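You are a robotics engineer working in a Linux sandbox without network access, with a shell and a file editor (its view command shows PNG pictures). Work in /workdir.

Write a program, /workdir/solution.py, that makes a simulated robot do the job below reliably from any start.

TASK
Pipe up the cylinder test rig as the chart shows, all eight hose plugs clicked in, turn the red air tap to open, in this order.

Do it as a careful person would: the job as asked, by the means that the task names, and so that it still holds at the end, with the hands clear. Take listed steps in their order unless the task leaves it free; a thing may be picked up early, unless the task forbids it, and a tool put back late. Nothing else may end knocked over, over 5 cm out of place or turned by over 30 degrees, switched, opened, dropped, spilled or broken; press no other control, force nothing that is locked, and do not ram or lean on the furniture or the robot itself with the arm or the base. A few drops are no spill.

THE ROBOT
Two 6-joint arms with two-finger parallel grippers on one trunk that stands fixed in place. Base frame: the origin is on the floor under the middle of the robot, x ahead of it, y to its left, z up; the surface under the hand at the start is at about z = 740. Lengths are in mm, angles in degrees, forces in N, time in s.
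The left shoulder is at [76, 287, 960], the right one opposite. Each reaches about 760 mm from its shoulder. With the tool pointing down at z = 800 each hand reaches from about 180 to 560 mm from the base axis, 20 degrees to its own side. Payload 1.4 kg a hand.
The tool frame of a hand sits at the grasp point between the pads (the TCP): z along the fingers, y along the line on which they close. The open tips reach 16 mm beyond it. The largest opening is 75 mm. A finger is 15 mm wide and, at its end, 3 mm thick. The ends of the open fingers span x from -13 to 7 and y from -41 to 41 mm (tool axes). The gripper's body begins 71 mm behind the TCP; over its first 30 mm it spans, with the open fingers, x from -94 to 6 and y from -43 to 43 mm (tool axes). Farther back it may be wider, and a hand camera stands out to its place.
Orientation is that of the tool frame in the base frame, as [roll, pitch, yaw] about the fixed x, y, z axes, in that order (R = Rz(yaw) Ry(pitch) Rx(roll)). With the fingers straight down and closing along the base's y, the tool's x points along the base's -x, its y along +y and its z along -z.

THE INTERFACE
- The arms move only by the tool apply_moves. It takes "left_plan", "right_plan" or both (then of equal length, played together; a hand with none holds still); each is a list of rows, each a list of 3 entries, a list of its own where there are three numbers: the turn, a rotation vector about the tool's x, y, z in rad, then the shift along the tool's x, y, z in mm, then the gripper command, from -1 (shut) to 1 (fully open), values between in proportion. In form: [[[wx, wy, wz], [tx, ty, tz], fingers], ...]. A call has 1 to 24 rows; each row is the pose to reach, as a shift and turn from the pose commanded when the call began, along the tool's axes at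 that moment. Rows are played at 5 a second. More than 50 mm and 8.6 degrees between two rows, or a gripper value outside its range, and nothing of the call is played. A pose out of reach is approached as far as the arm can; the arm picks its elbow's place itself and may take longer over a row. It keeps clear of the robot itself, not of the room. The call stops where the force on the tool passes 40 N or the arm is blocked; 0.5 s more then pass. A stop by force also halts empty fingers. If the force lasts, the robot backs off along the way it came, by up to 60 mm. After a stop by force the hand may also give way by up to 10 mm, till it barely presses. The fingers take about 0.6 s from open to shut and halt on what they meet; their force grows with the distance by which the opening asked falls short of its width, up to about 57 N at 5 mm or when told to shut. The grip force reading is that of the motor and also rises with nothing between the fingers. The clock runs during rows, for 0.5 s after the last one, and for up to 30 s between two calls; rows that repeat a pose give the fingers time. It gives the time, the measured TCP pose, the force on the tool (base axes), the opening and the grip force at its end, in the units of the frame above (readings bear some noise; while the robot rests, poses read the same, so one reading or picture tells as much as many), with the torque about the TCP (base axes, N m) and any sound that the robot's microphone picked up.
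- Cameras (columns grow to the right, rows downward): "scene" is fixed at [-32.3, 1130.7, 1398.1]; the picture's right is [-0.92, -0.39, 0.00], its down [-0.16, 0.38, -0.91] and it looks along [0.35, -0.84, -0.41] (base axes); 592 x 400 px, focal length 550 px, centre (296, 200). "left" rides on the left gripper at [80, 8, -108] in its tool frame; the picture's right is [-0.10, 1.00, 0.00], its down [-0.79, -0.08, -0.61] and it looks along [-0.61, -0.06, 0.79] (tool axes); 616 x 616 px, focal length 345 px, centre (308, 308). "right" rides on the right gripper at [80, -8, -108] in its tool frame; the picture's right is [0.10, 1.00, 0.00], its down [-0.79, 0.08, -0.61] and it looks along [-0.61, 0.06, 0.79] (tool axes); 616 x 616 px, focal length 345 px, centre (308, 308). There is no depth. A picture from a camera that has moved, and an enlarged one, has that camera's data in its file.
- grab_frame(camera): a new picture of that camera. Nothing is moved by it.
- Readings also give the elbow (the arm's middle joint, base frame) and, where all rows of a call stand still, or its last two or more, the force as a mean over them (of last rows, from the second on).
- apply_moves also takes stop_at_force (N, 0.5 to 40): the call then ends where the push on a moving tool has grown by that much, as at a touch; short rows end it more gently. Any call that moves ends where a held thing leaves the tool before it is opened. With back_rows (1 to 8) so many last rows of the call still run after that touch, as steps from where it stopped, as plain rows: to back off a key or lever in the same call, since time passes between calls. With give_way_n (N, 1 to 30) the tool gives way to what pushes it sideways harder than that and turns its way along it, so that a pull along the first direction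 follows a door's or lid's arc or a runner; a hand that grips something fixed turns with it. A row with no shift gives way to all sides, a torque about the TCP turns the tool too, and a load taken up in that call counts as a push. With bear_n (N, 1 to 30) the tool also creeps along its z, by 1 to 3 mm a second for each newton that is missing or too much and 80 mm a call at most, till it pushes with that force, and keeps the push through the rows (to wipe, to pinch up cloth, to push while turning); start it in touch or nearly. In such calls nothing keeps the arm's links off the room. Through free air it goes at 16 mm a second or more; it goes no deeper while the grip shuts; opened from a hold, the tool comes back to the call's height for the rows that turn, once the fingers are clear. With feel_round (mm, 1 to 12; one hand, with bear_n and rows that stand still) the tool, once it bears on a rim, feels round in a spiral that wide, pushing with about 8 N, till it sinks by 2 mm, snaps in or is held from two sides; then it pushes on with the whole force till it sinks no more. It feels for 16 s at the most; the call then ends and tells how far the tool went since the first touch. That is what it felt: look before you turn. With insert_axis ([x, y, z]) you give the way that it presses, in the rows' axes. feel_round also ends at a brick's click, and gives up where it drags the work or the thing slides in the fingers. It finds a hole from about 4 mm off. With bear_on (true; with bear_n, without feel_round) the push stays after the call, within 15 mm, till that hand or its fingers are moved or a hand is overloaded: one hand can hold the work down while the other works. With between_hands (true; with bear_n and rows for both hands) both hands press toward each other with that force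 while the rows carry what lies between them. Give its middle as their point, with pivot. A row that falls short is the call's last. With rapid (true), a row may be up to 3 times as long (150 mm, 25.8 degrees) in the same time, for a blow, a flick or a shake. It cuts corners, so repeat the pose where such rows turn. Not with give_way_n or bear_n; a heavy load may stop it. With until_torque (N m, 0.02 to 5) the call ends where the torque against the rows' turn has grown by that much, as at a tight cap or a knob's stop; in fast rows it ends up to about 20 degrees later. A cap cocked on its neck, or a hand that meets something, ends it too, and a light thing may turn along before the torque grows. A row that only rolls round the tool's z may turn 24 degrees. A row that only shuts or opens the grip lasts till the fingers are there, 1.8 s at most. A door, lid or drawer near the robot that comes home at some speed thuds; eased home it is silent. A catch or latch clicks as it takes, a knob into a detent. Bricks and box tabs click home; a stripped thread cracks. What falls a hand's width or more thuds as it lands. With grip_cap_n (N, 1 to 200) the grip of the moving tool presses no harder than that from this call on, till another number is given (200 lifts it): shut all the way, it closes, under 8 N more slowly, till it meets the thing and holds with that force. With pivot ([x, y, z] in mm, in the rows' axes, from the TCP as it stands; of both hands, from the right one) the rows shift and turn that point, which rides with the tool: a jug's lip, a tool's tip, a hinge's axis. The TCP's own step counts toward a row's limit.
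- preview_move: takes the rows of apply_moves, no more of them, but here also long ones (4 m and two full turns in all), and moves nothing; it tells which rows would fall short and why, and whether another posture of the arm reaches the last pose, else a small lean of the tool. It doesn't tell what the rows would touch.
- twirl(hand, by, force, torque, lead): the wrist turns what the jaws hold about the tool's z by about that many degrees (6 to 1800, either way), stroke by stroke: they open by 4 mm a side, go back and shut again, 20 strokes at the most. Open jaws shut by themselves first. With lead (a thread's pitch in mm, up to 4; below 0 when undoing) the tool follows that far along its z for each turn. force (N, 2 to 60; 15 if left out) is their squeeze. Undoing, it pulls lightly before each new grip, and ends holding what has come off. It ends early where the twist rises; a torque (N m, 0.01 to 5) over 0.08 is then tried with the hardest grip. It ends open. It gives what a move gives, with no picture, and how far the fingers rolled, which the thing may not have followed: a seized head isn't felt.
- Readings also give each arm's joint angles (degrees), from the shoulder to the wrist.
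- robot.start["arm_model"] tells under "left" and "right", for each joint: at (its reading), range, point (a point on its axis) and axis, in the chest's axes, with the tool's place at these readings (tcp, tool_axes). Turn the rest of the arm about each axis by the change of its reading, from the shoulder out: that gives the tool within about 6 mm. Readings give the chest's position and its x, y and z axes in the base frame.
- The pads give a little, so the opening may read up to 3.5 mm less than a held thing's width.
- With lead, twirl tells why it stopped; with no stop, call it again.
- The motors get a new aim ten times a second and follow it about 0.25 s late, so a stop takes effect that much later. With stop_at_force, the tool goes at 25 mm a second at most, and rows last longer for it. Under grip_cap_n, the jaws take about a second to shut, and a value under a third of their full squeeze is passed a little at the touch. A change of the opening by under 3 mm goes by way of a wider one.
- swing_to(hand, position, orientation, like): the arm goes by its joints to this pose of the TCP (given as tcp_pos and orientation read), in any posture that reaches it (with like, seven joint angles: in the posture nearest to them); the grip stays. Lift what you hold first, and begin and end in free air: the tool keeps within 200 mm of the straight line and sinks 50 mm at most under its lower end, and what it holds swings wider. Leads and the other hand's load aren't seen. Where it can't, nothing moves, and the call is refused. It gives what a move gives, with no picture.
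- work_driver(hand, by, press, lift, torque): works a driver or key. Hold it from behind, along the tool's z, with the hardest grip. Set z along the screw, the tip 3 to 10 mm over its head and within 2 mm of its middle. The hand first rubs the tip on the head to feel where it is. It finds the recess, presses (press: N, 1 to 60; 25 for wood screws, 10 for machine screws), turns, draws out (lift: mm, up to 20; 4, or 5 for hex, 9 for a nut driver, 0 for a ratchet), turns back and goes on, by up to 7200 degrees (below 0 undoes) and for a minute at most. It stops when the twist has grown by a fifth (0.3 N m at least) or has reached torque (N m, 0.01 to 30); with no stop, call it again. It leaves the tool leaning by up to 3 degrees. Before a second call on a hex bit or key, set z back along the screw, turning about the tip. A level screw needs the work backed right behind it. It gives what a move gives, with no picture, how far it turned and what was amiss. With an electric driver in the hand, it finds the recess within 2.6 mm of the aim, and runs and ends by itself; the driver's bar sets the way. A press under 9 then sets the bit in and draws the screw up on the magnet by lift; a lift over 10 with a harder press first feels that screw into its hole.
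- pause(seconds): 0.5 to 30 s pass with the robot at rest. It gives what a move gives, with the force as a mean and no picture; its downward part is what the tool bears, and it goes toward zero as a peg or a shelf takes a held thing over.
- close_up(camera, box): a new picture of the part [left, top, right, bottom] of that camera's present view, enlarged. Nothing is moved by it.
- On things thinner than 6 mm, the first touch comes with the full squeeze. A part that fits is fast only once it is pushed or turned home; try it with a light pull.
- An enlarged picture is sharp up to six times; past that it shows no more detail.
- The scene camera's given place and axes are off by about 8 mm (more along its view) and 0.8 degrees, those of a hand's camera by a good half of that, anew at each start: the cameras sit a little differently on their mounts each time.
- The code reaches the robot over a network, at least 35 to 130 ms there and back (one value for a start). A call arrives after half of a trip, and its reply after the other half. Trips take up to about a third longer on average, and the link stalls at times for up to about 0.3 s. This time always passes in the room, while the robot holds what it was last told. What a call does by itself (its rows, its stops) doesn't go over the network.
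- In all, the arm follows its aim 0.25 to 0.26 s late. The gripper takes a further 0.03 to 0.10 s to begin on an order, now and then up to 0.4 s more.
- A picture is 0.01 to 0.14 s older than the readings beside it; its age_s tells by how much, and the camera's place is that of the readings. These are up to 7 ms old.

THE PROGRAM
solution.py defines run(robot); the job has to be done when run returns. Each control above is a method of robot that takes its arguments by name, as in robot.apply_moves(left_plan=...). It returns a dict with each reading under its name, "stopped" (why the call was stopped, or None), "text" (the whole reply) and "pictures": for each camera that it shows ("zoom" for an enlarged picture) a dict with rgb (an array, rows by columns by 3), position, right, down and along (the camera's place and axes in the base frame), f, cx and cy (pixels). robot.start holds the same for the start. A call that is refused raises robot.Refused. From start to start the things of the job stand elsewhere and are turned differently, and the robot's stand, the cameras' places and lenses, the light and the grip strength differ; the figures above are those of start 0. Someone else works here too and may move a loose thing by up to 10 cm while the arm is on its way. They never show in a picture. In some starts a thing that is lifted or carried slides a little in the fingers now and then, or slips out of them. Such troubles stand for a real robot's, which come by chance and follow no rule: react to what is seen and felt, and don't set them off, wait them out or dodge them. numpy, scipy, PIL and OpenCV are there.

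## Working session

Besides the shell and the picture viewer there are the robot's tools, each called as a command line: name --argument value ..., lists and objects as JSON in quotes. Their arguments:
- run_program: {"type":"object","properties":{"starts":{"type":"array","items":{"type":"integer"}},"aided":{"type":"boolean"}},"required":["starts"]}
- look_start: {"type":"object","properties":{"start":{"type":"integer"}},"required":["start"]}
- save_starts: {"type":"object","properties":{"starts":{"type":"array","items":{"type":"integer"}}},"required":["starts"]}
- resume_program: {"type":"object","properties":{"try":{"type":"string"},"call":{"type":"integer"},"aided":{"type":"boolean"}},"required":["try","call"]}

Start 0 reads:
time_s: 0.0
left_tcp_pos: [249.2, 108.8, 1030.8]
left_orientation: [-179.5, -0.1, 179.8]
left_force: [0.0, -0.2, -0.1]
left_wrist_torque: [0.0, 0.03, -0.03]
left_opening: 75.2
left_finger_force: 0.1
left_joint angles: [39.1, 7.2, 0.0, 85.3, 87.2, 89.5, 39.0]
left_elbow: [100.9, 266.0, 1222.1]
right_tcp_pos: [259.3, -87.9, 1029.3]
right_orientation: [179.9, 0.6, -179.9]
right_force: [0.5, -0.7, -0.5]
right_wrist_torque: [-0.01, 0.0, 0.02]
right_opening: 75.2
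right_finger_force: 0.1
right_joint angles: [41.2, 11.7, 0.0, 80.2, 87.5, 90.3, 41.1]
right_elbow: [115.0, -251.1, 1218.0]
chest position: [0.0, -0.0, 960.1]
chest axes: [[1.0, 0.0, 0.0], [0.0, 1.0, 0.0], [0.0, 0.0, 1.0]]
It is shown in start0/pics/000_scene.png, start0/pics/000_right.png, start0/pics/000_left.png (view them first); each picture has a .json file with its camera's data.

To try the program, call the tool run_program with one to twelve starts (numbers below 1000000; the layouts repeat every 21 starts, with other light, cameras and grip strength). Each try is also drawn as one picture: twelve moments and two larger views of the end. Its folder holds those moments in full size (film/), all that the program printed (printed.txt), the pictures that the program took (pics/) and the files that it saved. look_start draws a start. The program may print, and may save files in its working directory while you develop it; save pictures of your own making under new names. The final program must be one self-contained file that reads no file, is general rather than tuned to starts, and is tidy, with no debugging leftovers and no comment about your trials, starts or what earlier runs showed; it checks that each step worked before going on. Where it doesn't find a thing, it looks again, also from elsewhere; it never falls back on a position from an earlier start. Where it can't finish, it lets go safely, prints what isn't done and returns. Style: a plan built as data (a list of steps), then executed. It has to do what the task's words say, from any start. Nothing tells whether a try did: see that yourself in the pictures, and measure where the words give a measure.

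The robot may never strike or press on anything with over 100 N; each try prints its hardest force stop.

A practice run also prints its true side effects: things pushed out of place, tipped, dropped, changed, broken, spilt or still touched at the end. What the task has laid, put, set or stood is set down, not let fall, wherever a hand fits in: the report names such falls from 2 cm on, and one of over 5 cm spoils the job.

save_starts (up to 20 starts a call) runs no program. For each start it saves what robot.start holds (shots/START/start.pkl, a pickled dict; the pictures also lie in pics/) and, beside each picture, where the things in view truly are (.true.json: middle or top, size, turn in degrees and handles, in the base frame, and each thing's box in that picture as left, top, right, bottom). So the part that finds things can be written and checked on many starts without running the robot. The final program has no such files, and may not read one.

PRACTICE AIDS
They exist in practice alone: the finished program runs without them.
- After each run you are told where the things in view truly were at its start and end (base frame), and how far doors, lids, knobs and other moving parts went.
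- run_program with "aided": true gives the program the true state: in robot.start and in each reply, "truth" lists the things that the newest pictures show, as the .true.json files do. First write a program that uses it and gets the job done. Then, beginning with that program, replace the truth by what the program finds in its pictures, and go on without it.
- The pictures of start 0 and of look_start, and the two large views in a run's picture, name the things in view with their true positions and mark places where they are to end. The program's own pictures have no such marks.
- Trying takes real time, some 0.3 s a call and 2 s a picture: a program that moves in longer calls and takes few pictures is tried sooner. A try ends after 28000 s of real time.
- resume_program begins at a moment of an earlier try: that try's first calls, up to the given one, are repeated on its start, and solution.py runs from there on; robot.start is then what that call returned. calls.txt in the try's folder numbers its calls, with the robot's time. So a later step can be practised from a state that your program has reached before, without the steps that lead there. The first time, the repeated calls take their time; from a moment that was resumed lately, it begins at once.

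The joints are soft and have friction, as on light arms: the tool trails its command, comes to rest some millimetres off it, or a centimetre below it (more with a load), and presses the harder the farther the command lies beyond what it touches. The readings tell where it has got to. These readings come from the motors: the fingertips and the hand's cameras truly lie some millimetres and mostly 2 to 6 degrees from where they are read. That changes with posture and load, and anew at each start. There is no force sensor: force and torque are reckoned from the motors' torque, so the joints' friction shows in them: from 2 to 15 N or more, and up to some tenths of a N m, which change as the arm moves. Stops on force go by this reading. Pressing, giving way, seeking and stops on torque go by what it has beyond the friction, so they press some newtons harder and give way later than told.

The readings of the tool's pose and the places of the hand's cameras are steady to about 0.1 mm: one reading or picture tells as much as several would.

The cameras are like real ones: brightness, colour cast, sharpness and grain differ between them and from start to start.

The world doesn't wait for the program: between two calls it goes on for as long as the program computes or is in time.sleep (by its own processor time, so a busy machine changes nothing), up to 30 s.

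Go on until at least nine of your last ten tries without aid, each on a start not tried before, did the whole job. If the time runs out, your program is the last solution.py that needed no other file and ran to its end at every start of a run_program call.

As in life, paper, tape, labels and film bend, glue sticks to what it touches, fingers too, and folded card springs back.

```bash
cd /workdir; ls -laR . | head -50; cat start0/pics/*.json; nproc; python3 -c "import numpy, scipy, cv2, sys; print(sys.version, numpy.__version__, scipy.__version__, cv2.__version__)"
```

```text
.:
total 16
drwxr-xr-x  4 agent agent 4096 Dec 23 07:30 .
drwxr-xr-x 22 root  root  4096 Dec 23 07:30 ..
drwxr-xr-x  2 agent agent 4096 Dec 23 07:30 pics
drwxr-xr-x  3 agent agent 4096 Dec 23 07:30 start0

./pics:
total 8
drwxr-xr-x 2 agent agent 4096 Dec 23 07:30 .
drwxr-xr-x 4 agent agent 4096 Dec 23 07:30 ..

./start0:
total 12
drwxr-xr-x 3 agent agent 4096 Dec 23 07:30 .
drwxr-xr-x 4 agent agent 4096 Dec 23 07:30 ..
drwxr-xr-x 2 agent agent 4096 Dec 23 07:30 pics

./start0/pics:
total 1504
drwxr-xr-x 2 agent agent   4096 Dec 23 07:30 .
drwxr-xr-x 3 agent agent   4096 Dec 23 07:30 ..
-rw-r--r-- 1 agent agent    196 Jan  1  1970 000_left.json
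-rw-r--r-- 1 agent agent 600499 Jan  1  1970 000_left.png
-rw-r--r-- 1 agent agent    195 Jan  1  1970 000_right.json
-rw-r--r-- 1 agent agent 580218 Jan  1  1970 000_right.png
-rw-r--r-- 1 agent agent    196 Jan  1  1970 000_scene.json
-rw-r--r-- 1 agent agent 332746 Jan  1  1970 000_scene.png
{"position": [169.9, 117.6, 1139.9], "right": [0.101, 0.9948, -0.0097], "down": [0.7877, -0.074, 0.6115], "along": [0.6077, -0.0694, -0.7911], "f": 345.2, "cx": 308.0, "cy": 308.0, "age_s": 0.022}{"position": [179.0, -96.1, 1137.1], "right": [-0.0994, 0.9951, -0.0001], "down": [0.7808, 0.078, 0.6198], "along": [0.6168, 0.0615, -0.7847], "f": 345.2, "cx": 308.0, "cy": 308.0, "age_s": 0.03}{"position": [-32.3, 1130.7, 1398.1], "right": [-0.9219, -0.3875, 0.0], "down": [-0.1598, 0.3802, -0.911], "along": [0.353, -0.8398, -0.4124], "f": 549.5, "cx": 296.0, "cy": 200.0, "age_s": 0.036}2
3.13.15 (main, Aug  5 2026, 12:25:43) [GCC 15.3.0] 2.3.5 1.16.1 4.12.0
```

View /workdir/start0/pics/000_scene.png

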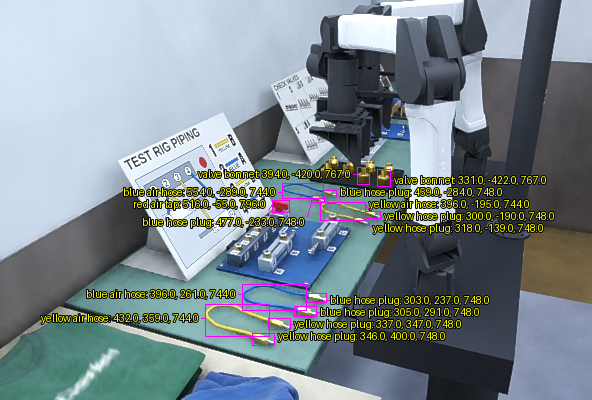

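View /workdir/start0/pics/000_right.png

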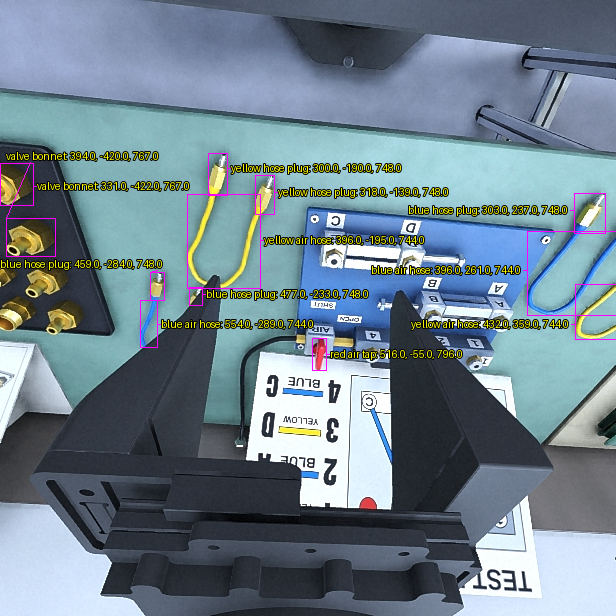

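View /workdir/start0/pics/000_left.png

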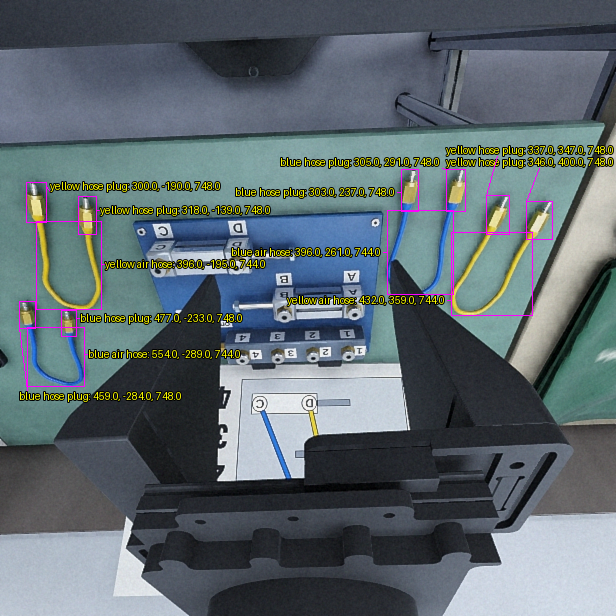

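save_starts --starts '[0,1,2,3,4,5,6,7,8,9,10,11,12,13,14,15,16,17,18,19]'

```text
shots/0: start.pkl, pics/000_scene.true.json, pics/000_right.true.json, pics/000_left.true.json
shots/1: start.pkl, pics/000_scene.true.json, pics/000_right.true.json, pics/000_left.true.json
shots/2: start.pkl, pics/000_scene.true.json, pics/000_right.true.json, pics/000_left.true.json
shots/3: start.pkl, pics/000_scene.true.json, pics/000_right.true.json, pics/000_left.true.json
shots/4: start.pkl, pics/000_scene.true.json, pics/000_right.true.json, pics/000_left.true.json
shots/5: start.pkl, pics/000_scene.true.json, pics/000_right.true.json, pics/000_left.true.json
shots/6: start.pkl, pics/000_scene.true.json, pics/000_right.true.json, pics/000_left.true.json
shots/7: start.pkl, pics/000_scene.true.json, pics/000_right.true.json, pics/000_left.true.json
shots/8: start.pkl, pics/000_scene.true.json, pics/000_right.true.json, pics/000_left.true.json
shots/9: start.pkl, pics/000_scene.true.json, pics/000_right.true.json, pics/000_left.true.json
shots/10: start.pkl, pics/000_scene.true.json, pics/000_right.true.json, pics/000_left.true.json
shots/11: start.pkl, pics/000_scene.true.json, pics/000_right.true.json, pics/000_left.true.json
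shots/12: start.pkl, pics/000_scene.true.json, pics/000_right.true.json, pics/000_left.true.json
shots/13: start.pkl, pics/000_scene.true.json, pics/000_right.true.json, pics/000_left.true.json
shots/14: start.pkl, pics/000_scene.true.json, pics/000_right.true.json, pics/000_left.true.json
shots/15: start.pkl, pics/000_scene.true.json, pics/000_right.true.json, pics/000_left.true.json
shots/16: start.pkl, pics/000_scene.true.json, pics/000_right.true.json, pics/000_left.true.json
shots/17: start.pkl, pics/000_scene.true.json, pics/000_right.true.json, pics/000_left.true.json
shots/18: start.pkl, pics/000_scene.true.json, pics/000_right.true.json, pics/000_left.true.json
shots/19: start.pkl, pics/000_scene.true.json, pics/000_right.true.json, pics/000_left.true.json
```

look_start --start 1

```text
time_s: 0.0
left_tcp_pos: [285.7, 170.9, 1030.3]
left_orientation: [-179.7, -0.1, 179.8]
left_force: [0.8, 0.4, 0.5]
left_wrist_torque: [-0.02, -0.02, 0.0]
left_opening: 74.9
left_finger_force: 0.0
left_joint angles: [25.4, 6.8, 0.0, 85.9, 87.2, 89.7, 25.2]
left_elbow: [106.2, 278.0, 1221.9]
right_tcp_pos: [396.7, -302.6, 884.5]
right_orientation: [-179.7, 0.0, -180.0]
right_force: [-0.6, -1.0, 0.2]
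right_wrist_torque: [-0.01, -0.02, 0.0]
right_opening: 74.9
right_finger_force: 0.1
right_joint angles: [-0.3, 26.7, 0.0, 93.4, 59.9, 90.3, -0.2]
right_elbow: [199.1, -301.1, 1196.0]
chest position: [-0.0, -0.1, 960.1]
chest axes: [[1.0, 0.0, 0.0], [0.0, 1.0, 0.0], [0.0, 0.0, 1.0]]
pictures: runs/002_start1/pics/000_scene.png, runs/002_start1/pics/000_right.png, runs/002_start1/pics/000_left.png
```

```bash
cd /workdir; ls -R shots/0 runs; cat shots/0/pics/*.true.json; python3 -c "
import pickle
d=pickle.load(open('shots/0/start.pkl','rb'))
for k,v in d.items():
    if k=='pictures':
        for c,p in v.items(): print(c,{a:(b if a!='rgb' else b.shape) for a,b in p.items()})
    else: print(k,repr(v))
"
```

```text
runs:
002_start1

runs/002_start1:
pics

runs/002_start1/pics:
000_left.json
000_left.png
000_right.json
000_right.png
000_scene.json
000_scene.png

shots/0:
pics
start.pkl

shots/0/pics:
000_left.json
000_left.png
000_left.true.json
000_right.json
000_right.png
000_right.true.json
000_scene.json
000_scene.png
000_scene.true.json
{"time_s": 0.0, "things": [{"name": "yellow air hose", "centre": [432.0, 359.0, 744.0], "corners": [[359.0, 344.0, 748.0], [483.0, 333.0, 743.0], [488.0, 368.0, 743.0], [367.0, 397.0, 748.0]], "top_z": 748.0, "box": [451, 232, 532, 315]}, {"name": "yellow hose plug", "centre": [346.0, 400.0, 748.0], "size": [14.0, 16.0, 46.0], "yaw": 81.0, "tilt": 90, "foot_top_z": [740.0, 756.0], "box": [526, 201, 552, 239]}, {"name": "yellow hose plug", "centre": [337.0, 347.0, 748.0], "size": [14.0, 16.0, 46.0], "yaw": 81.0, "tilt": 90, "foot_top_z": [740.0, 756.0], "box": [486, 195, 509, 234]}, {"name": "blue air hose", "centre": [396.0, 261.0, 744.0], "corners": [[327.0, 290.0, 748.0], [325.0, 236.0, 748.0], [442.0, 238.0, 743.0], [448.0, 283.0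, 743.0]], "top_z": 748.0, "box": [387, 210, 453, 294]}, {"name": "blue hose plug", "centre": [305.0, 291.0, 748.0], "size": [14.0, 16.0, 46.0], "yaw": 88.0, "tilt": 90, "foot_top_z": [740.0, 756.0], "box": [446, 169, 465, 211]}, {"name": "blue hose plug", "centre": [303.0, 237.0, 748.0], "size": [14.0, 16.0, 46.0], "yaw": 88.0, "tilt": 90, "foot_top_z": [740.0, 756.0], "box": [401, 169, 418, 211]}, {"name": "yellow air hose", "centre": [396.0, -195.0, 744.0], "corners": [[321.0, -197.0, 748.0], [441.0, -230.0, 743.0], [452.0, -196.0, 743.0], [339.0, -146.0, 748.0]], "top_z": 748.0, "box": [36, 221, 101, 309]}, {"name": "yellow hose plug", "centre": [318.0, -139.0, 748.0], "size": [14.0, 16.0, 46.0], "yaw": 71.0, "tilt": 90, "foot_top_z": [740.0, 756.0], "box": [78, 196, 96, 234]}, {"name": "yellow hose plug", "centre": [300.0, -190.0, 748.0], "size": [14.0, 16.0, 46.0], "yaw": 71.0, "tilt": 90, "foot_top_z": [740.0, 756.0], "box": [26, 182, 46, 222]}, {"name": "blue air hose", "centre": [554.0, -289.0, 744.0], "corners": [[479.0, -291.0, 748.0], [591.0, -324.0, 743.0], [610.0, -283.0, 743.0], [497.0, -240.0, 748.0]], "top_z": 748.0, "box": [27, 327, 84, 386]}, {"name": "blue hose plug", "centre": [477.0, -233.0, 748.0], "size": [14.0, 16.0, 46.0], "yaw": 71.0, "tilt": 90, "foot_top_z": [740.0, 756.0], "box": [61, 310, 76, 336]}, {"name": "blue hose plug", "centre": [459.0, -284.0, 748.0], "size": [14.0, 16.0, 46.0], "yaw": 70.0, "tilt": 90, "foot_top_z": [740.0, 756.0], "box": [19, 301, 35, 328]}, {"name": "red air tap", "centre": [516.0, -55.0, 796.0], "handles": [[519.0, -55.0, 800.0]], "moves": "turns", "axis": [0.0, 0.0, 1.0], "pivot": [519.0, -55.0, 780.0], "now": 0.0, "shut_open": [0.0, -90.0]}, {"name": "valve bonnet", "centre": [331.0, -422.0, 767.0], "size": [34.0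, 39.0, 46.0], "yaw": 90.0, "tilt": 0, "foot_top_z": [744.0, 790.0]}, {"name": "valve bonnet", "centre": [394.0, -420.0, 767.0], "size": [34.0, 39.0, 46.0], "yaw": 85.0, "tilt": 0, "foot_top_z": [744.0, 790.0]}]}{"time_s": 0.0, "things": [{"name": "yellow air hose", "centre": [432.0, 359.0, 744.0], "corners": [[359.0, 344.0, 748.0], [483.0, 333.0, 743.0], [488.0, 368.0, 743.0], [367.0, 397.0, 748.0]], "top_z": 748.0, "box": [575, 284, 616, 339]}, {"name": "yellow hose plug", "centre": [346.0, 400.0, 748.0], "size": [14.0, 16.0, 46.0], "yaw": 81.0, "tilt": 90, "foot_top_z": [740.0, 756.0]}, {"name": "yellow hose plug", "centre": [337.0, 347.0, 748.0], "size": [14.0, 16.0, 46.0], "yaw": 81.0, "tilt": 90, "foot_top_z": [740.0, 756.0]}, {"name": "blue air hose", "centre": [396.0, 261.0, 744.0], "corners": [[327.0, 290.0, 748.0], [325.0, 236.0, 748.0], [442.0, 238.0, 743.0], [448.0, 283.0, 743.0]], "top_z": 748.0, "box": [527, 231, 616, 315]}, {"name": "blue hose plug", "centre": [305.0, 291.0, 748.0], "size": [14.0, 16.0, 46.0], "yaw": 88.0, "tilt": 90, "foot_top_z": [740.0, 756.0]}, {"name": "blue hose plug", "centre": [303.0, 237.0, 748.0], "size": [14.0, 16.0, 46.0], "yaw": 88.0, "tilt": 90, "foot_top_z": [740.0, 756.0], "box": [574, 193, 605, 233]}, {"name": "yellow air hose", "centre": [396.0, -195.0, 744.0], "corners": [[321.0, -197.0, 748.0], [441.0, -230.0, 743.0], [452.0, -196.0, 743.0], [339.0, -146.0, 748.0]], "top_z": 748.0, "box": [187, 194, 260, 288]}, {"name": "yellow hose plug", "centre": [318.0, -139.0, 748.0], "size": [14.0, 16.0, 46.0], "yaw": 71.0, "tilt": 90, "foot_top_z": [740.0, 756.0], "box": [255, 175, 274, 214]}, {"name": "yellow hose plug", "centre": [300.0, -190.0, 748.0], "size": [14.0, 16.0, 46.0], "yaw": 71.0, "tilt": 90, "foot_top_z": [740.0,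 756.0], "box": [208, 153, 227, 195]}, {"name": "blue air hose", "centre": [554.0, -289.0, 744.0], "corners": [[479.0, -291.0, 748.0], [591.0, -324.0, 743.0], [610.0, -283.0, 743.0], [497.0, -240.0, 748.0]], "top_z": 748.0, "box": [140, 300, 157, 347]}, {"name": "blue hose plug", "centre": [477.0, -233.0, 748.0], "size": [14.0, 16.0, 46.0], "yaw": 71.0, "tilt": 90, "foot_top_z": [740.0, 756.0], "box": [189, 287, 202, 305]}, {"name": "blue hose plug", "centre": [459.0, -284.0, 748.0], "size": [14.0, 16.0, 46.0], "yaw": 70.0, "tilt": 90, "foot_top_z": [740.0, 756.0], "box": [150, 272, 164, 300]}, {"name": "red air tap", "centre": [516.0, -55.0, 796.0], "handles": [[519.0, -55.0, 800.0]], "moves": "turns", "axis": [0.0, 0.0, 1.0], "pivot": [519.0, -55.0, 780.0], "now": 0.0, "shut_open": [0.0, -90.0], "box": [312, 338, 326, 370]}, {"name": "valve bonnet", "centre": [331.0, -422.0, 767.0], "size": [34.0, 39.0, 46.0], "yaw": 90.0, "tilt": 0, "foot_top_z": [744.0, 790.0], "box": [0, 163, 33, 205]}, {"name": "valve bonnet", "centre": [394.0, -420.0, 767.0], "size": [34.0, 39.0, 46.0], "yaw": 85.0, "tilt": 0, "foot_top_z": [744.0, 790.0], "box": [6, 218, 55, 256]}]}{"time_s": 0.0, "things": [{"name": "yellow air hose", "centre": [432.0, 359.0, 744.0], "corners": [[359.0, 344.0, 748.0], [483.0, 333.0, 743.0], [488.0, 368.0, 743.0], [367.0, 397.0, 748.0]], "top_z": 748.0, "box": [205, 304, 269, 336]}, {"name": "yellow hose plug", "centre": [346.0, 400.0, 748.0], "size": [14.0, 16.0, 46.0], "yaw": 81.0, "tilt": 90, "foot_top_z": [740.0, 756.0], "box": [252, 333, 274, 345]}, {"name": "yellow hose plug", "centre": [337.0, 347.0, 748.0], "size": [14.0, 16.0, 46.0], "yaw": 81.0, "tilt": 90, "foot_top_z": [740.0, 756.0], "box": [268, 318, 290, 329]}, {"name": "blue air hose", "centre": [396.0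, 261.0, 744.0], "corners": [[327.0, 290.0, 748.0], [325.0, 236.0, 748.0], [442.0, 238.0, 743.0], [448.0, 283.0, 743.0]], "top_z": 748.0, "box": [242, 284, 306, 310]}, {"name": "blue hose plug", "centre": [305.0, 291.0, 748.0], "size": [14.0, 16.0, 46.0], "yaw": 88.0, "tilt": 90, "foot_top_z": [740.0, 756.0], "box": [294, 306, 316, 316]}, {"name": "blue hose plug", "centre": [303.0, 237.0, 748.0], "size": [14.0, 16.0, 46.0], "yaw": 88.0, "tilt": 90, "foot_top_z": [740.0, 756.0], "box": [305, 293, 326, 302]}, {"name": "yellow air hose", "centre": [396.0, -195.0, 744.0], "corners": [[321.0, -197.0, 748.0], [441.0, -230.0, 743.0], [452.0, -196.0, 743.0], [339.0, -146.0, 748.0]], "top_z": 748.0, "box": [320, 202, 365, 220]}, {"name": "yellow hose plug", "centre": [318.0, -139.0, 748.0], "size": [14.0, 16.0, 46.0], "yaw": 71.0, "tilt": 90, "foot_top_z": [740.0, 756.0], "box": [353, 217, 369, 225]}, {"name": "yellow hose plug", "centre": [300.0, -190.0, 748.0], "size": [14.0, 16.0, 46.0], "yaw": 71.0, "tilt": 90, "foot_top_z": [740.0, 756.0], "box": [365, 211, 380, 218]}, {"name": "blue air hose", "centre": [554.0, -289.0, 744.0], "corners": [[479.0, -291.0, 748.0], [591.0, -324.0, 743.0], [610.0, -283.0, 743.0], [497.0, -240.0, 748.0]], "top_z": 748.0, "box": [282, 183, 323, 198]}, {"name": "blue hose plug", "centre": [477.0, -233.0, 748.0], "size": [14.0, 16.0, 46.0], "yaw": 71.0, "tilt": 90, "foot_top_z": [740.0, 756.0], "box": [311, 195, 324, 202]}, {"name": "blue hose plug", "centre": [459.0, -284.0, 748.0], "size": [14.0, 16.0, 46.0], "yaw": 70.0, "tilt": 90, "foot_top_z": [740.0, 756.0], "box": [323, 190, 336, 197]}, {"name": "red air tap", "centre": [516.0, -55.0, 796.0], "handles": [[519.0, -55.0, 800.0]], "moves": "turns", "axis": [0.0, 0.0, 1.0], "pivot": [519.0, -55.0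, 780.0], "now": 0.0, "shut_open": [0.0, -90.0], "box": [272, 200, 289, 212]}, {"name": "valve bonnet", "centre": [331.0, -422.0, 767.0], "size": [34.0, 39.0, 46.0], "yaw": 90.0, "tilt": 0, "foot_top_z": [744.0, 790.0], "box": [377, 169, 390, 186]}, {"name": "valve bonnet", "centre": [394.0, -420.0, 767.0], "size": [34.0, 39.0, 46.0], "yaw": 85.0, "tilt": 0, "foot_top_z": [744.0, 790.0], "box": [357, 167, 369, 184]}]}stopped None
text 'time_s: 0.0\nleft_tcp_pos: [249.2, 108.8, 1030.8]\nleft_orientation: [-179.5, -0.1, 179.8]\nleft_force: [0.0, -0.2, -0.1]\nleft_wrist_torque: [0.0, 0.03, -0.03]\nleft_opening: 75.2\nleft_finger_force: 0.1\nleft_joint angles: [39.1, 7.2, 0.0, 85.3, 87.2, 89.5, 39.0]\nleft_elbow: [100.9, 266.0, 1222.1]\nright_tcp_pos: [259.3, -87.9, 1029.3]\nright_orientation: [179.9, 0.6, -179.9]\nright_force: [0.5, -0.7, -0.5]\nright_wrist_torque: [-0.01, 0.0, 0.02]\nright_opening: 75.2\nright_finger_force: 0.1\nright_joint angles: [41.2, 11.7, 0.0, 80.2, 87.5, 90.3, 41.1]\nright_elbow: [115.0, -251.1, 1218.0]\nchest position: [0.0, -0.0, 960.1]\nchest axes: [[1.0, 0.0, 0.0], [0.0, 1.0, 0.0], [0.0, 0.0, 1.0]]'
time_s 0.0
left_tcp_pos [249.2, 108.8, 1030.8]
left_orientation [-179.5, -0.1, 179.8]
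left_force [0.0, -0.2, -0.1]
left_wrist_torque [0.0, 0.03, -0.03]
left_opening 75.2
left_finger_force 0.1
left_joint angles [39.1, 7.2, 0.0, 85.3, 87.2, 89.5, 39.0]
left_elbow [100.9, 266.0, 1222.1]
right_tcp_pos [259.3, -87.9, 1029.3]
right_orientation [179.9, 0.6, -179.9]
right_force [0.5, -0.7, -0.5]
right_wrist_torque [-0.01, 0.0, 0.02]
right_opening 75.2
right_finger_force 0.1
right_joint angles [41.2, 11.7, 0.0, 80.2, 87.5, 90.3, 41.1]
right_elbow [115.0, -251.1, 1218.0]
chest position [0.0, -0.0, 960.1]
chest axes [[1.0, 0.0, 0.0], [0.0, 1.0, 0.0], [0.0, 0.0, 1.0]]
scene {'position': array([ -32.3, 1130.7, 1398.1]), 'right': array([-0.9219, -0.3875,  0.    ]), 'down': array([-0.1598,  0.3802, -0.911 ]), 'along': array([ 0.353 , -0.8398, -0.4124]), 'f': 549.5, 'cx': 296.0, 'cy': 200.0, 'age_s': 0.036, 'rgb': (400, 592, 3)}
right {'position': array([ 179. ,  -96.1, 1137.1]), 'right': array([-9.940e-02,  9.951e-01, -1.000e-04]), 'down': array([0.7808, 0.078 , 0.6198]), 'along': array([ 0.6168,  0.0615, -0.7847]), 'f': 345.2, 'cx': 308.0, 'cy': 308.0, 'age_s': 0.03, 'rgb': (616, 616, 3)}
left {'position': array([ 169.9,  117.6, 1139.9]), 'right': array([ 0.101 ,  0.9948, -0.0097]), 'down': array([ 0.7877, -0.074 ,  0.6115]), 'along': array([ 0.6077, -0.0694, -0.7911]), 'f': 345.2, 'cx': 308.0, 'cy': 308.0, 'age_s': 0.022, 'rgb': (616, 616, 3)}
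arm_model {'left': {'at': [39.11, 7.23, 0.0, 85.32, 87.2, 89.53, 38.96], 'range': [[-148.0, 173.0], [-88.0, 118.0], [0.0, 0.0], [2.0, 175.0], [-88.0, 88.0], [2.0, 178.0], [-118.0, 118.0]], 'point': [[60.0, 300.0, -40.9], [75.5, 287.4, 0.0], [75.5, 287.4, 0.0], [101.3, 266.4, 261.9], [293.3, 110.3, 311.0], [324.2, 85.2, 237.1], [293.5, 109.8, 201.7]], 'axis': [[0.0, 0.0, -1.0], [0.6308, 0.7759, 0.0], [0.0, 0.0, 0.0], [0.6308, 0.7759, 0.0], [0.6308, 0.7759, 0.0], [0.7759, -0.6308, 0.0044], [0.0017, 0.0091, 1.0]], 'slides': [False, False, False, False, False, False, False], 'tcp': [249.2, 108.7, 70.7], 'tool_axes': [[-1.0, 0.0027, 0.0017], [0.0027, 1.0, -0.0091], [-0.0017, -0.0091, -1.0]]}, 'right': {'at': [41.23, 11.74, 0.0, 80.24, 87.54, 90.31, 41.08], 'range': [[-148.0, 173.0], [-88.0, 118.0], [0.0, 0.0], [2.0, 175.0], [-88.0, 88.0], [2.0, 178.0], [-118.0, 118.0]], 'point': [[60.0, -300.0, -40.9], [75.0, -286.8, 0.0], [75.0, -286.8, 0.0], [115.4, -251.4, 258.5], [301.1, -88.6, 309.9], [331.3, -62.2, 236.3], [302.0, -88.2, 200.6]], 'axis': [[0.0, 0.0, 1.0], [-0.6591, 0.752, 0.0], [0.0, 0.0, 0.0], [-0.6591, 0.752, 0.0], [-0.6591, 0.752, 0.0], [-0.752, -0.6591, -0.0082], [0.0097, 0.0013, -1.0]], 'slides': [False, False, False, False, False, False, False], 'tcp': [259.2, -88.1, 69.2], 'tool_axes': [[-1.0, -0.0026, -0.0097], [-0.0026, 1.0, 0.0013], [0.0097, 0.0013, -1.0]]}}
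```

View /workdir/runs/002_start1/pics/000_scene.png

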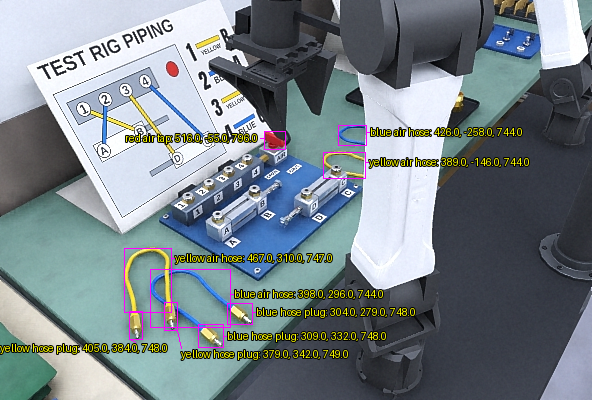

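```bash
cd /workdir; mkdir -p view; cat > mont.py <<'E'
import pickle, numpy as np, cv2, sys
from PIL import Image
def load(s): return pickle.load(open(f'shots/{s}/start.pkl','rb'))
for cam,cols,n in (('scene',3,9),('left',3,6),('right',3,6)):
    for b in range(0,20,n):
        ims=[]
        for s in range(b,min(b+n,20)):
            im=load(s)['pictures'][cam]['rgb'].copy()
            cv2.putText(im,str(s),(5,25),0,0.9,(255,0,0),2)
            ims.append(im)
        h=max(i.shape[0] for i in ims); w=max(i.shape[1] for i in ims)
        M=np.zeros((h*((len(ims)+cols-1)//cols),w*cols,3),np.uint8)
        for k,i in enumerate(ims): M[k//cols*h:k//cols*h+i.shape[0],k%cols*w:k%cols*w+i.shape[1]]=i
        Image.fromarray(M).save(f'view/m_{cam}_{b}.png')
for s in range(20):
    d=load(s); print(s,d['left_tcp_pos'],d['left_orientation'],d['right_tcp_pos'],d['right_orientation'],d['chest position'],[(c,p['f'],p['rgb'].shape[:2]) for c,p in d['pictures'].items()], d['pictures']['scene']['position'])
E
python3 mont.py
```

```text
0 [249.2, 108.8, 1030.8] [-179.5, -0.1, 179.8] [259.3, -87.9, 1029.3] [179.9, 0.6, -179.9] [0.0, -0.0, 960.1] [('scene', 549.5, (400, 592)), ('right', 345.2, (616, 616)), ('left', 345.2, (616, 616))] [ -32.3 1130.7 1398.1]
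1 [285.7, 170.9, 1030.3] [-179.7, -0.1, 179.8] [396.7, -302.6, 884.5] [-179.7, 0.0, -180.0] [-0.0, -0.1, 960.1] [('scene', 549.5, (400, 592)), ('right', 345.2, (616, 616)), ('left', 345.2, (616, 616))] [ -73.5  640.7 1366. ]
2 [304.5, 300.3, 1031.7] [-179.7, -0.7, -180.0] [293.1, -165.5, 1033.1] [179.8, 1.0, -179.8] [-0.0, 0.0, 960.1] [('scene', 549.5, (400, 592)), ('right', 345.2, (616, 616)), ('left', 345.2, (616, 616))] [ -513.9 -1623.   2143.2]
3 [253.6, 103.8, 1029.9] [179.8, 0.3, 179.8] [250.1, -111.2, 1030.3] [180.0, 0.3, -179.9] [0.1, -0.1, 959.9] [('scene', 393.5, (400, 592)), ('right', 345.2, (616, 616)), ('left', 345.2, (616, 616))] [ 246.4  507.4 1652.6]
4 [253.7, 103.0, 1030.6] [-180.0, 0.4, 179.9] [246.9, -114.6, 1030.0] [179.7, -0.2, -179.8] [-0.1, 0.0, 960.0] [('scene', 549.5, (400, 592)), ('right', 345.2, (616, 616)), ('left', 345.2, (616, 616))] [ -81.4  978.3 1533.7]
5 [305.5, 300.0, 1028.4] [179.7, -0.1, 179.5] [270.5, -195.2, 1030.6] [179.4, 0.1, -180.0] [-0.0, 0.0, 959.9] [('scene', 490.1, (400, 592)), ('right', 345.2, (616, 616)), ('left', 345.2, (616, 616))] [  73.7  692.9 1136.6]
6 [248.5, 111.4, 1030.4] [-179.7, -0.2, 179.9] [251.2, -110.8, 1030.7] [179.5, 0.7, -179.8] [-0.1, 0.0, 960.0] [('scene', 389.2, (400, 592)), ('right', 345.2, (616, 616)), ('left', 345.2, (616, 616))] [ 202.2  768.  1369.8]
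7 [303.5, 297.5, 1029.6] [-179.7, -0.8, 179.3] [311.6, -241.6, 1030.3] [179.6, 0.1, -180.0] [-0.1, -0.1, 960.1] [('scene', 485.0, (400, 592)), ('right', 345.2, (616, 616)), ('left', 345.2, (616, 616))] [  78.7  121.4 1758.7]
8 [306.3, 301.9, 1029.7] [179.7, 0.2, 179.9] [297.7, -151.7, 1029.4] [-179.9, 0.4, -179.7] [0.2, 0.2, 960.1] [('scene', 456.5, (400, 592)), ('right', 345.2, (616, 616)), ('left', 345.2, (616, 616))] [ -24.7 -778.5 1240.7]
9 [291.7, 156.3, 1030.2] [-179.9, -0.6, 179.6] [249.8, -112.3, 1030.3] [-179.9, 0.3, -179.7] [-0.0, -0.2, 959.7] [('scene', 549.5, (400, 592)), ('right', 345.2, (616, 616)), ('left', 345.2, (616, 616))] [  25.6  683.5 1463.4]
10 [306.0, 299.1, 1031.3] [-179.7, 0.1, 179.5] [313.6, -239.0, 1030.6] [179.4, 0.1, 179.9] [0.1, -0.2, 960.1] [('scene', 534.9, (400, 592)), ('right', 345.2, (616, 616)), ('left', 345.2, (616, 616))] [ -62.8 -740.3 1291.5]
11 [286.4, 430.3, 1026.2] [179.3, 0.1, -179.7] [280.9, -182.1, 1030.3] [-179.8, 0.3, -179.8] [0.0, -0.0, 960.1] [('scene', 485.1, (400, 592)), ('right', 345.2, (616, 616)), ('left', 345.2, (616, 616))] [ -80.9 -791.4 1142.6]
12 [315.5, 237.2, 1030.3] [180.0, 0.1, 179.9] [396.5, -302.8, 884.5] [-179.7, -0.1, 180.0] [0.1, -0.1, 960.0] [('scene', 491.5, (400, 592)), ('right', 345.2, (616, 616)), ('left', 345.2, (616, 616))] [ -23.1  760.4 1242.6]
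13 [306.2, 299.7, 1030.6] [179.6, 0.2, 179.4] [297.3, -154.7, 1030.3] [179.0, 1.0, -179.8] [-0.3, -0.0, 959.9] [('scene', 478.2, (400, 592)), ('right', 345.2, (616, 616)), ('left', 345.2, (616, 616))] [ 109.4  731.8 1140.3]
14 [249.4, 115.4, 1030.2] [179.9, 0.3, -179.9] [257.6, -91.4, 1028.9] [-179.7, 0.3, -179.8] [-0.1, 0.0, 960.0] [('scene', 394.8, (400, 592)), ('right', 345.2, (616, 616)), ('left', 345.2, (616, 616))] [ 152.6  768.3 1381.5]
15 [248.7, 110.8, 1030.0] [-179.5, -0.2, 179.8] [397.8, -303.1, 884.6] [-179.6, 0.2, 180.0] [0.0, 0.1, 959.9] [('scene', 408.6, (400, 592)), ('right', 345.2, (616, 616)), ('left', 345.2, (616, 616))] [ 224.7  724.5 1452.9]
16 [250.7, 110.9, 1030.1] [179.8, 0.4, 179.8] [295.6, -153.1, 1029.7] [179.6, 0.1, -179.8] [-0.0, 0.0, 960.3] [('scene', 437.8, (400, 592)), ('right', 345.2, (616, 616)), ('left', 345.2, (616, 616))] [ 152.  -772.7 1216.3]
17 [312.9, 237.7, 1029.6] [-179.8, -0.7, -180.0] [397.7, -301.4, 884.4] [-179.6, 0.1, -179.8] [-0.0, -0.1, 959.9] [('scene', 510.7, (400, 592)), ('right', 345.2, (616, 616)), ('left', 345.2, (616, 616))] [ -47.4  771.6 1178.6]
18 [254.1, 97.0, 1030.4] [-179.4, -0.1, 179.8] [251.4, -104.1, 1030.4] [179.5, -0.1, -179.9] [-0.1, -0.1, 960.0] [('scene', 496.9, (400, 592)), ('right', 345.2, (616, 616)), ('left', 345.2, (616, 616))] [ 186.9 -599.2 1439.7]
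19 [253.2, 98.3, 1031.1] [-179.3, -0.1, 179.9] [253.7, -103.1, 1030.4] [-179.9, 0.3, -179.8] [-0.0, -0.0, 960.0] [('scene', 549.5, (400, 592)), ('right', 345.2, (616, 616)), ('left', 345.2, (616, 616))] [-172.6 1233.5 1806.7]
```

View /workdir/view/m_scene_0.png

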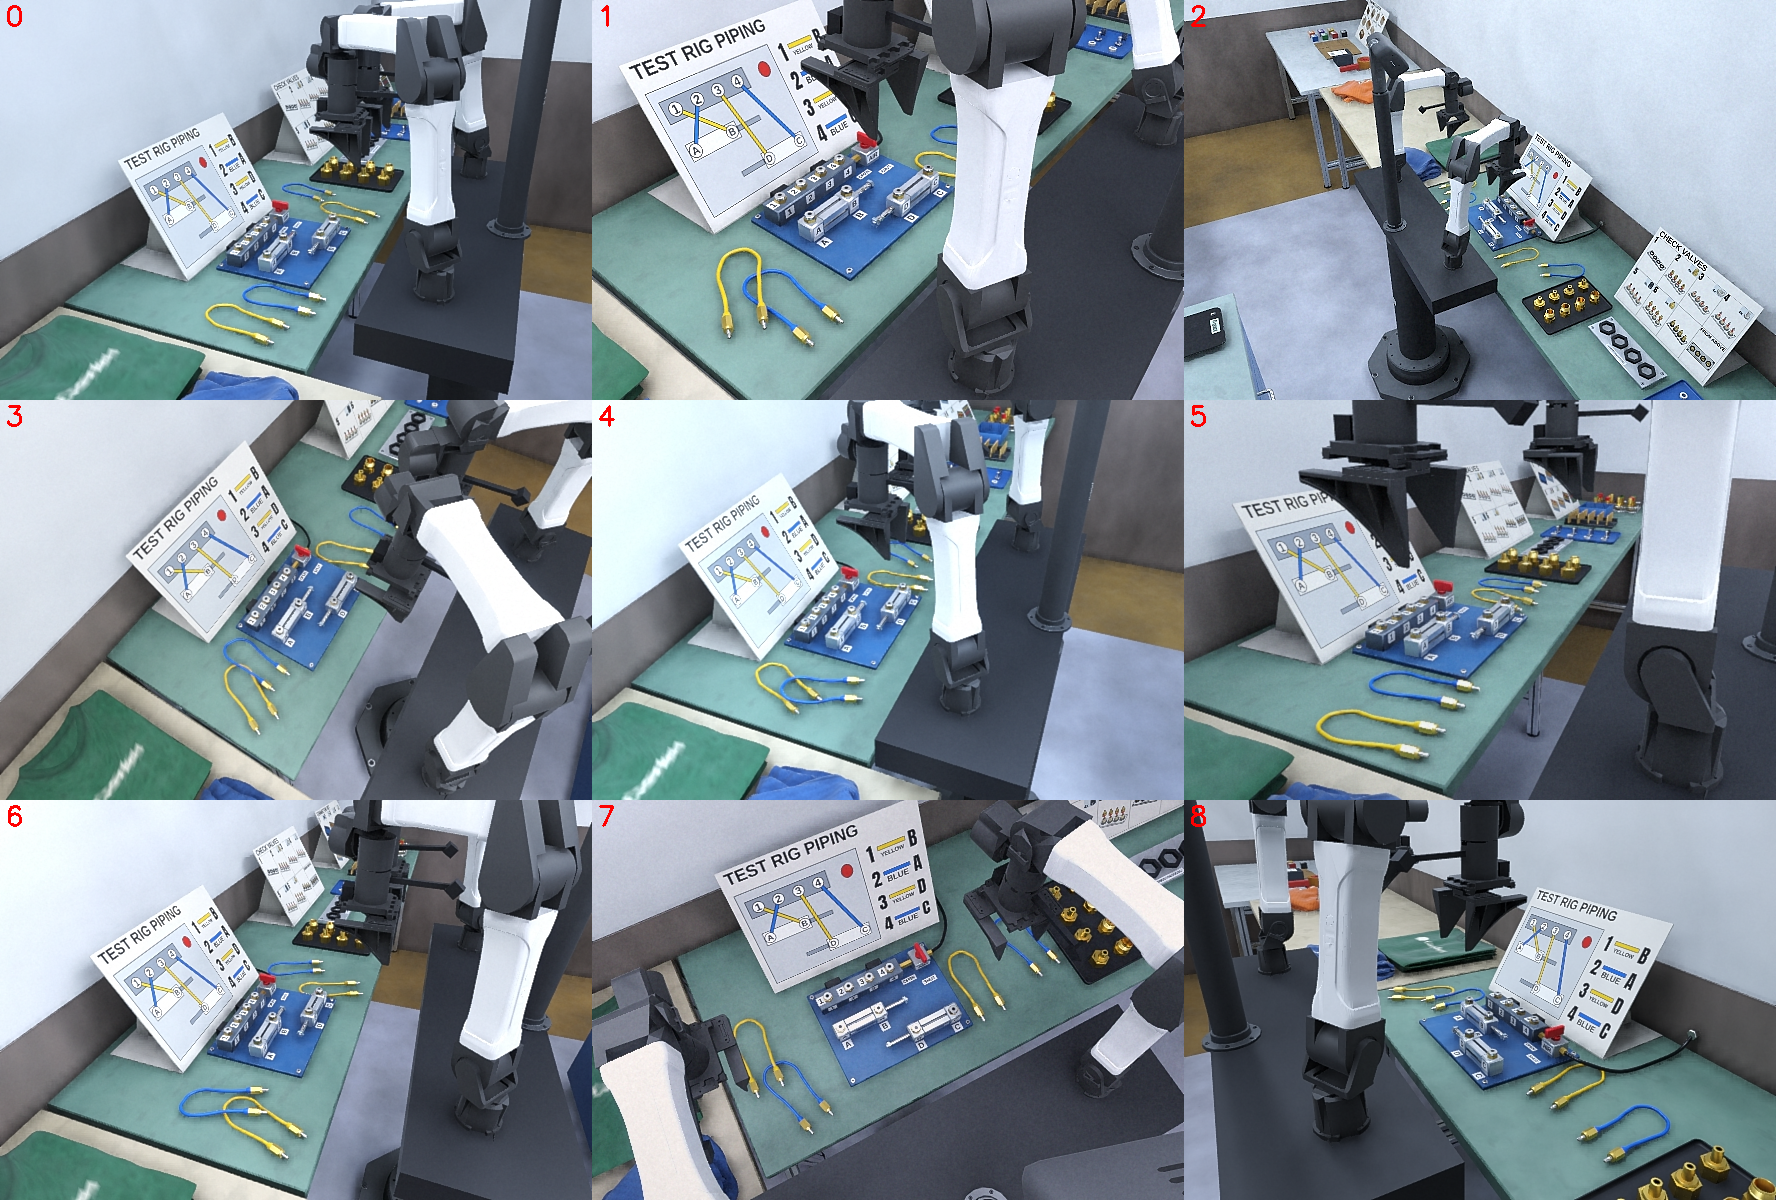

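View /workdir/view/m_left_0.png

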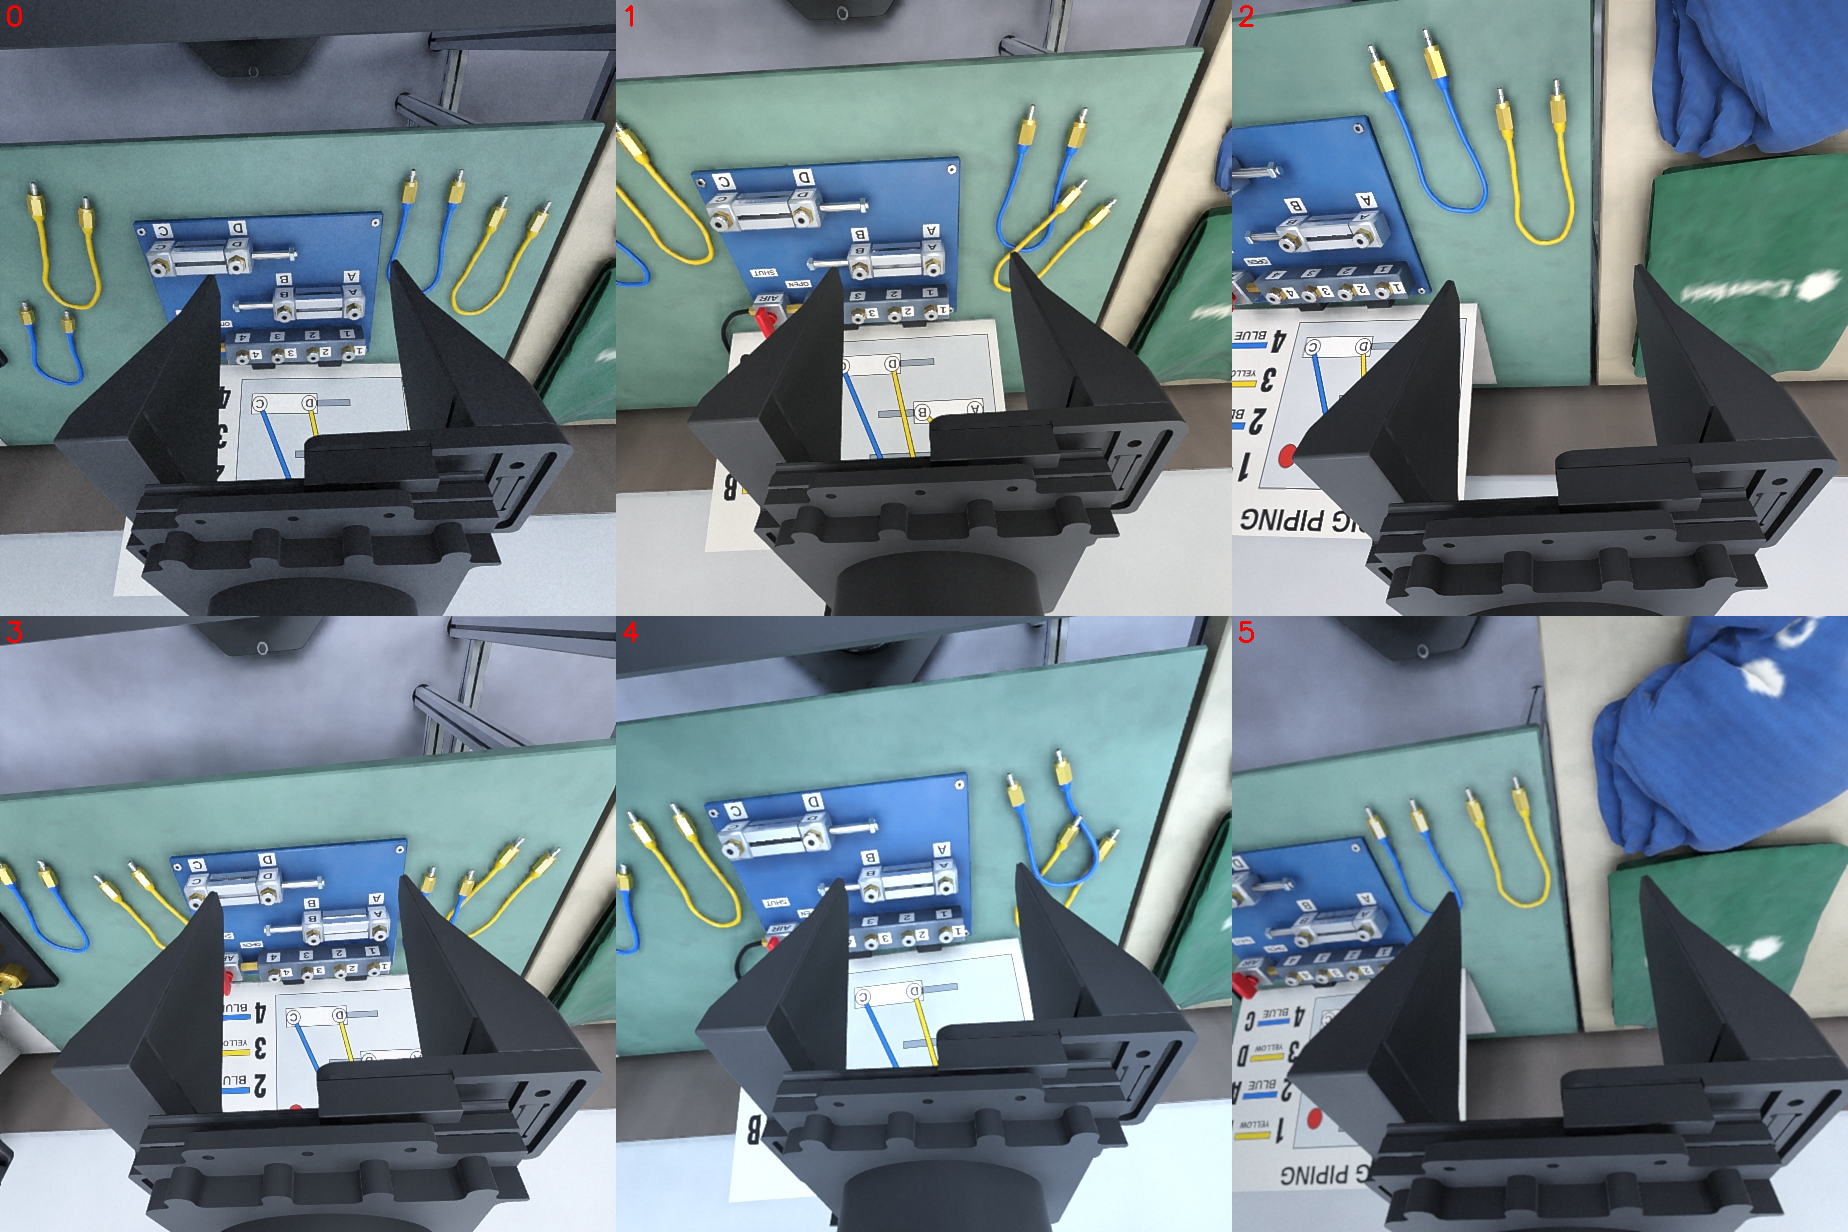

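```bash
cd /workdir; cat > tr.py <<'E'
import json,glob
for s in range(20):
    seen={}
    for f in glob.glob(f'shots/{s}/pics/*.true.json'):
        for t in json.load(open(f))['things']:
            seen[(t['name'],tuple(t['centre']))]=t
    out=[]
    for (n,c),t in sorted(seen.items(),key=lambda kv:-kv[0][1][1]):
        if 'plug' in n: out.append(f"{n[0]}({c[0]:.0f},{c[1]:.0f},{c[2]:.0f}|{t['yaw']:.0f})")
        if 'tap' in n: out.append(f"TAP{t['pivot']}")
    print(s,' '.join(out))
E
python3 tr.py
```

```text
0 y(346,400,748|81) y(337,347,748|81) b(305,291,748|88) b(303,237,748|88) TAP[519.0, -55.0, 780.0] y(318,-139,748|71) y(300,-190,748|71) b(477,-233,748|71) b(459,-284,748|70)
1 y(405,384,748|56) y(379,342,749|54) b(309,332,748|83) b(304,279,748|84) TAP[519.0, -55.0, 780.0] y(294,-136,748|100) y(303,-189,748|100) b(331,-256,748|105) b(345,-308,748|105)
2 y(287,306,748|92) y(289,252,748|92) b(240,195,748|97) b(247,141,748|97) TAP[469.0, -155.0, 780.0] y(284,-232,748|88) y(281,-286,748|87) b(410,-353,748|65) b(387,-401,748|64)
3 y(427,390,748|65) y(409,340,748|65) b(454,296,749|84) b(444,245,748|83) TAP[569.0, -55.0, 780.0] y(401,-135,748|106) y(416,-187,748|106) b(390,-256,748|80) b(381,-309,748|80)
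4 y(384,330,748|65) y(362,281,748|65) b(288,263,748|110) b(306,212,748|110) TAP[469.0, -105.0, 780.0] y(297,-172,748|93) y(300,-226,748|93) b(359,-286,748|60) b(332,-332,748|60)
5 y(357,260,748|96) y(362,206,748|95) b(365,139,748|92) b(367,85,748|92) TAP[569.0, -205.0, 780.0] y(424,-275,748|69) y(405,-325,748|68) b(431,-405,748|87) b(428,-459,748|87)
6 y(362,392,748|73) y(345,341,748|71) b(435,327,749|108) b(453,275,748|110) TAP[569.0, -55.0, 780.0] y(337,-133,748|110) y(356,-183,748|110) b(471,-216,748|111) b(490,-267,748|111)
7 y(370,290,748|89) y(369,234,748|89) b(251,225,748|106) b(265,174,748|106) TAP[469.0, -155.0, 780.0] y(298,-215,748|90) y(298,-269,748|90) b(328,-384,748|100) b(338,-437,748|100)
8 y(349,303,748|66) y(327,254,748|65) b(399,209,748|95) b(404,156,748|94) TAP[519.0, -155.0, 780.0] y(411,-239,748|103) y(423,-292,748|102) b(414,-376,748|95) b(418,-430,748|94)
9 y(385,411,748|94) y(389,357,748|94) b(265,292,748|70) b(247,242,748|70) TAP[469.0, -55.0, 780.0] y(250,-119,748|116) y(273,-167,748|116) b(293,-239,748|81) b(285,-292,748|81)
10 y(429,278,748|95) y(434,224,748|95) b(341,197,748|86) b(337,144,748|86) TAP[519.0, -155.0, 780.0] y(291,-228,748|96) y(297,-281,748|95) b(452,-348,748|56) b(422,-393,748|56)
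11 y(410,223,748|94) b(324,213,748|58) y(413,170,748|93) b(295,168,748|58) TAP[519.0, -155.0, 780.0] y(410,-247,748|88) y(408,-301,748|87) b(426,-387,748|93) b(428,-441,748|93)
12 y(398,441,748|78) y(386,388,748|78) b(481,362,748|76) b(468,310,748|75) TAP[569.0, -5.0, 780.0] y(453,-85,748|109) b(339,-95,748|109) y(468,-133,748|107) b(356,-146,748|108)
13 y(333,284,748|97) y(340,231,748|97) b(419,193,748|77) b(407,141,748|77) TAP[519.0, -155.0, 780.0] y(353,-234,748|74) y(338,-286,748|74) b(416,-351,748|80) b(407,-404,748|80)
14 y(300,388,748|91) y(301,334,748|91) b(445,311,748|80) b(436,258,748|80) TAP[519.0, -55.0, 780.0] y(311,-141,748|96) y(317,-194,748|96) b(480,-226,748|84) b(474,-279,748|84)
15 y(468,390,748|80) y(458,337,748|79) b(362,283,748|103) b(374,230,748|103) TAP[569.0, -55.0, 780.0] y(490,-138,748|67) y(469,-187,748|66) b(479,-257,748|70) b(460,-308,748|69)
16 y(334,334,748|93) y(337,280,748|93) b(471,268,748|117) b(496,220,748|117) TAP[569.0, -105.0, 780.0] y(438,-182,748|86) y(434,-236,748|86) b(386,-286,748|103) b(398,-338,748|103)
17 y(418,450,748|84) b(490,414,749|95) y(410,396,748|83) b(493,369,748|91) TAP[569.0, -5.0, 780.0] y(355,-40,749|-152) y(337,-55,748|-114) b(338,-200,748|143) b(433,-245,748|169)
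18 y(462,323,748|84) y(457,270,748|84) b(338,190,748|90) b(338,136,748|91) TAP[569.0, -105.0, 780.0] y(340,-142,748|100) y(349,-195,748|99) b(428,-202,748|76) b(415,-255,748|76)
19 y(401,343,748|93) y(403,289,748|93) b(385,247,748|80) b(376,194,748|80) TAP[519.0, -105.0, 780.0] y(424,-185,748|126) y(456,-228,748|126) b(364,-318,748|125) b(395,-362,748|125)
```

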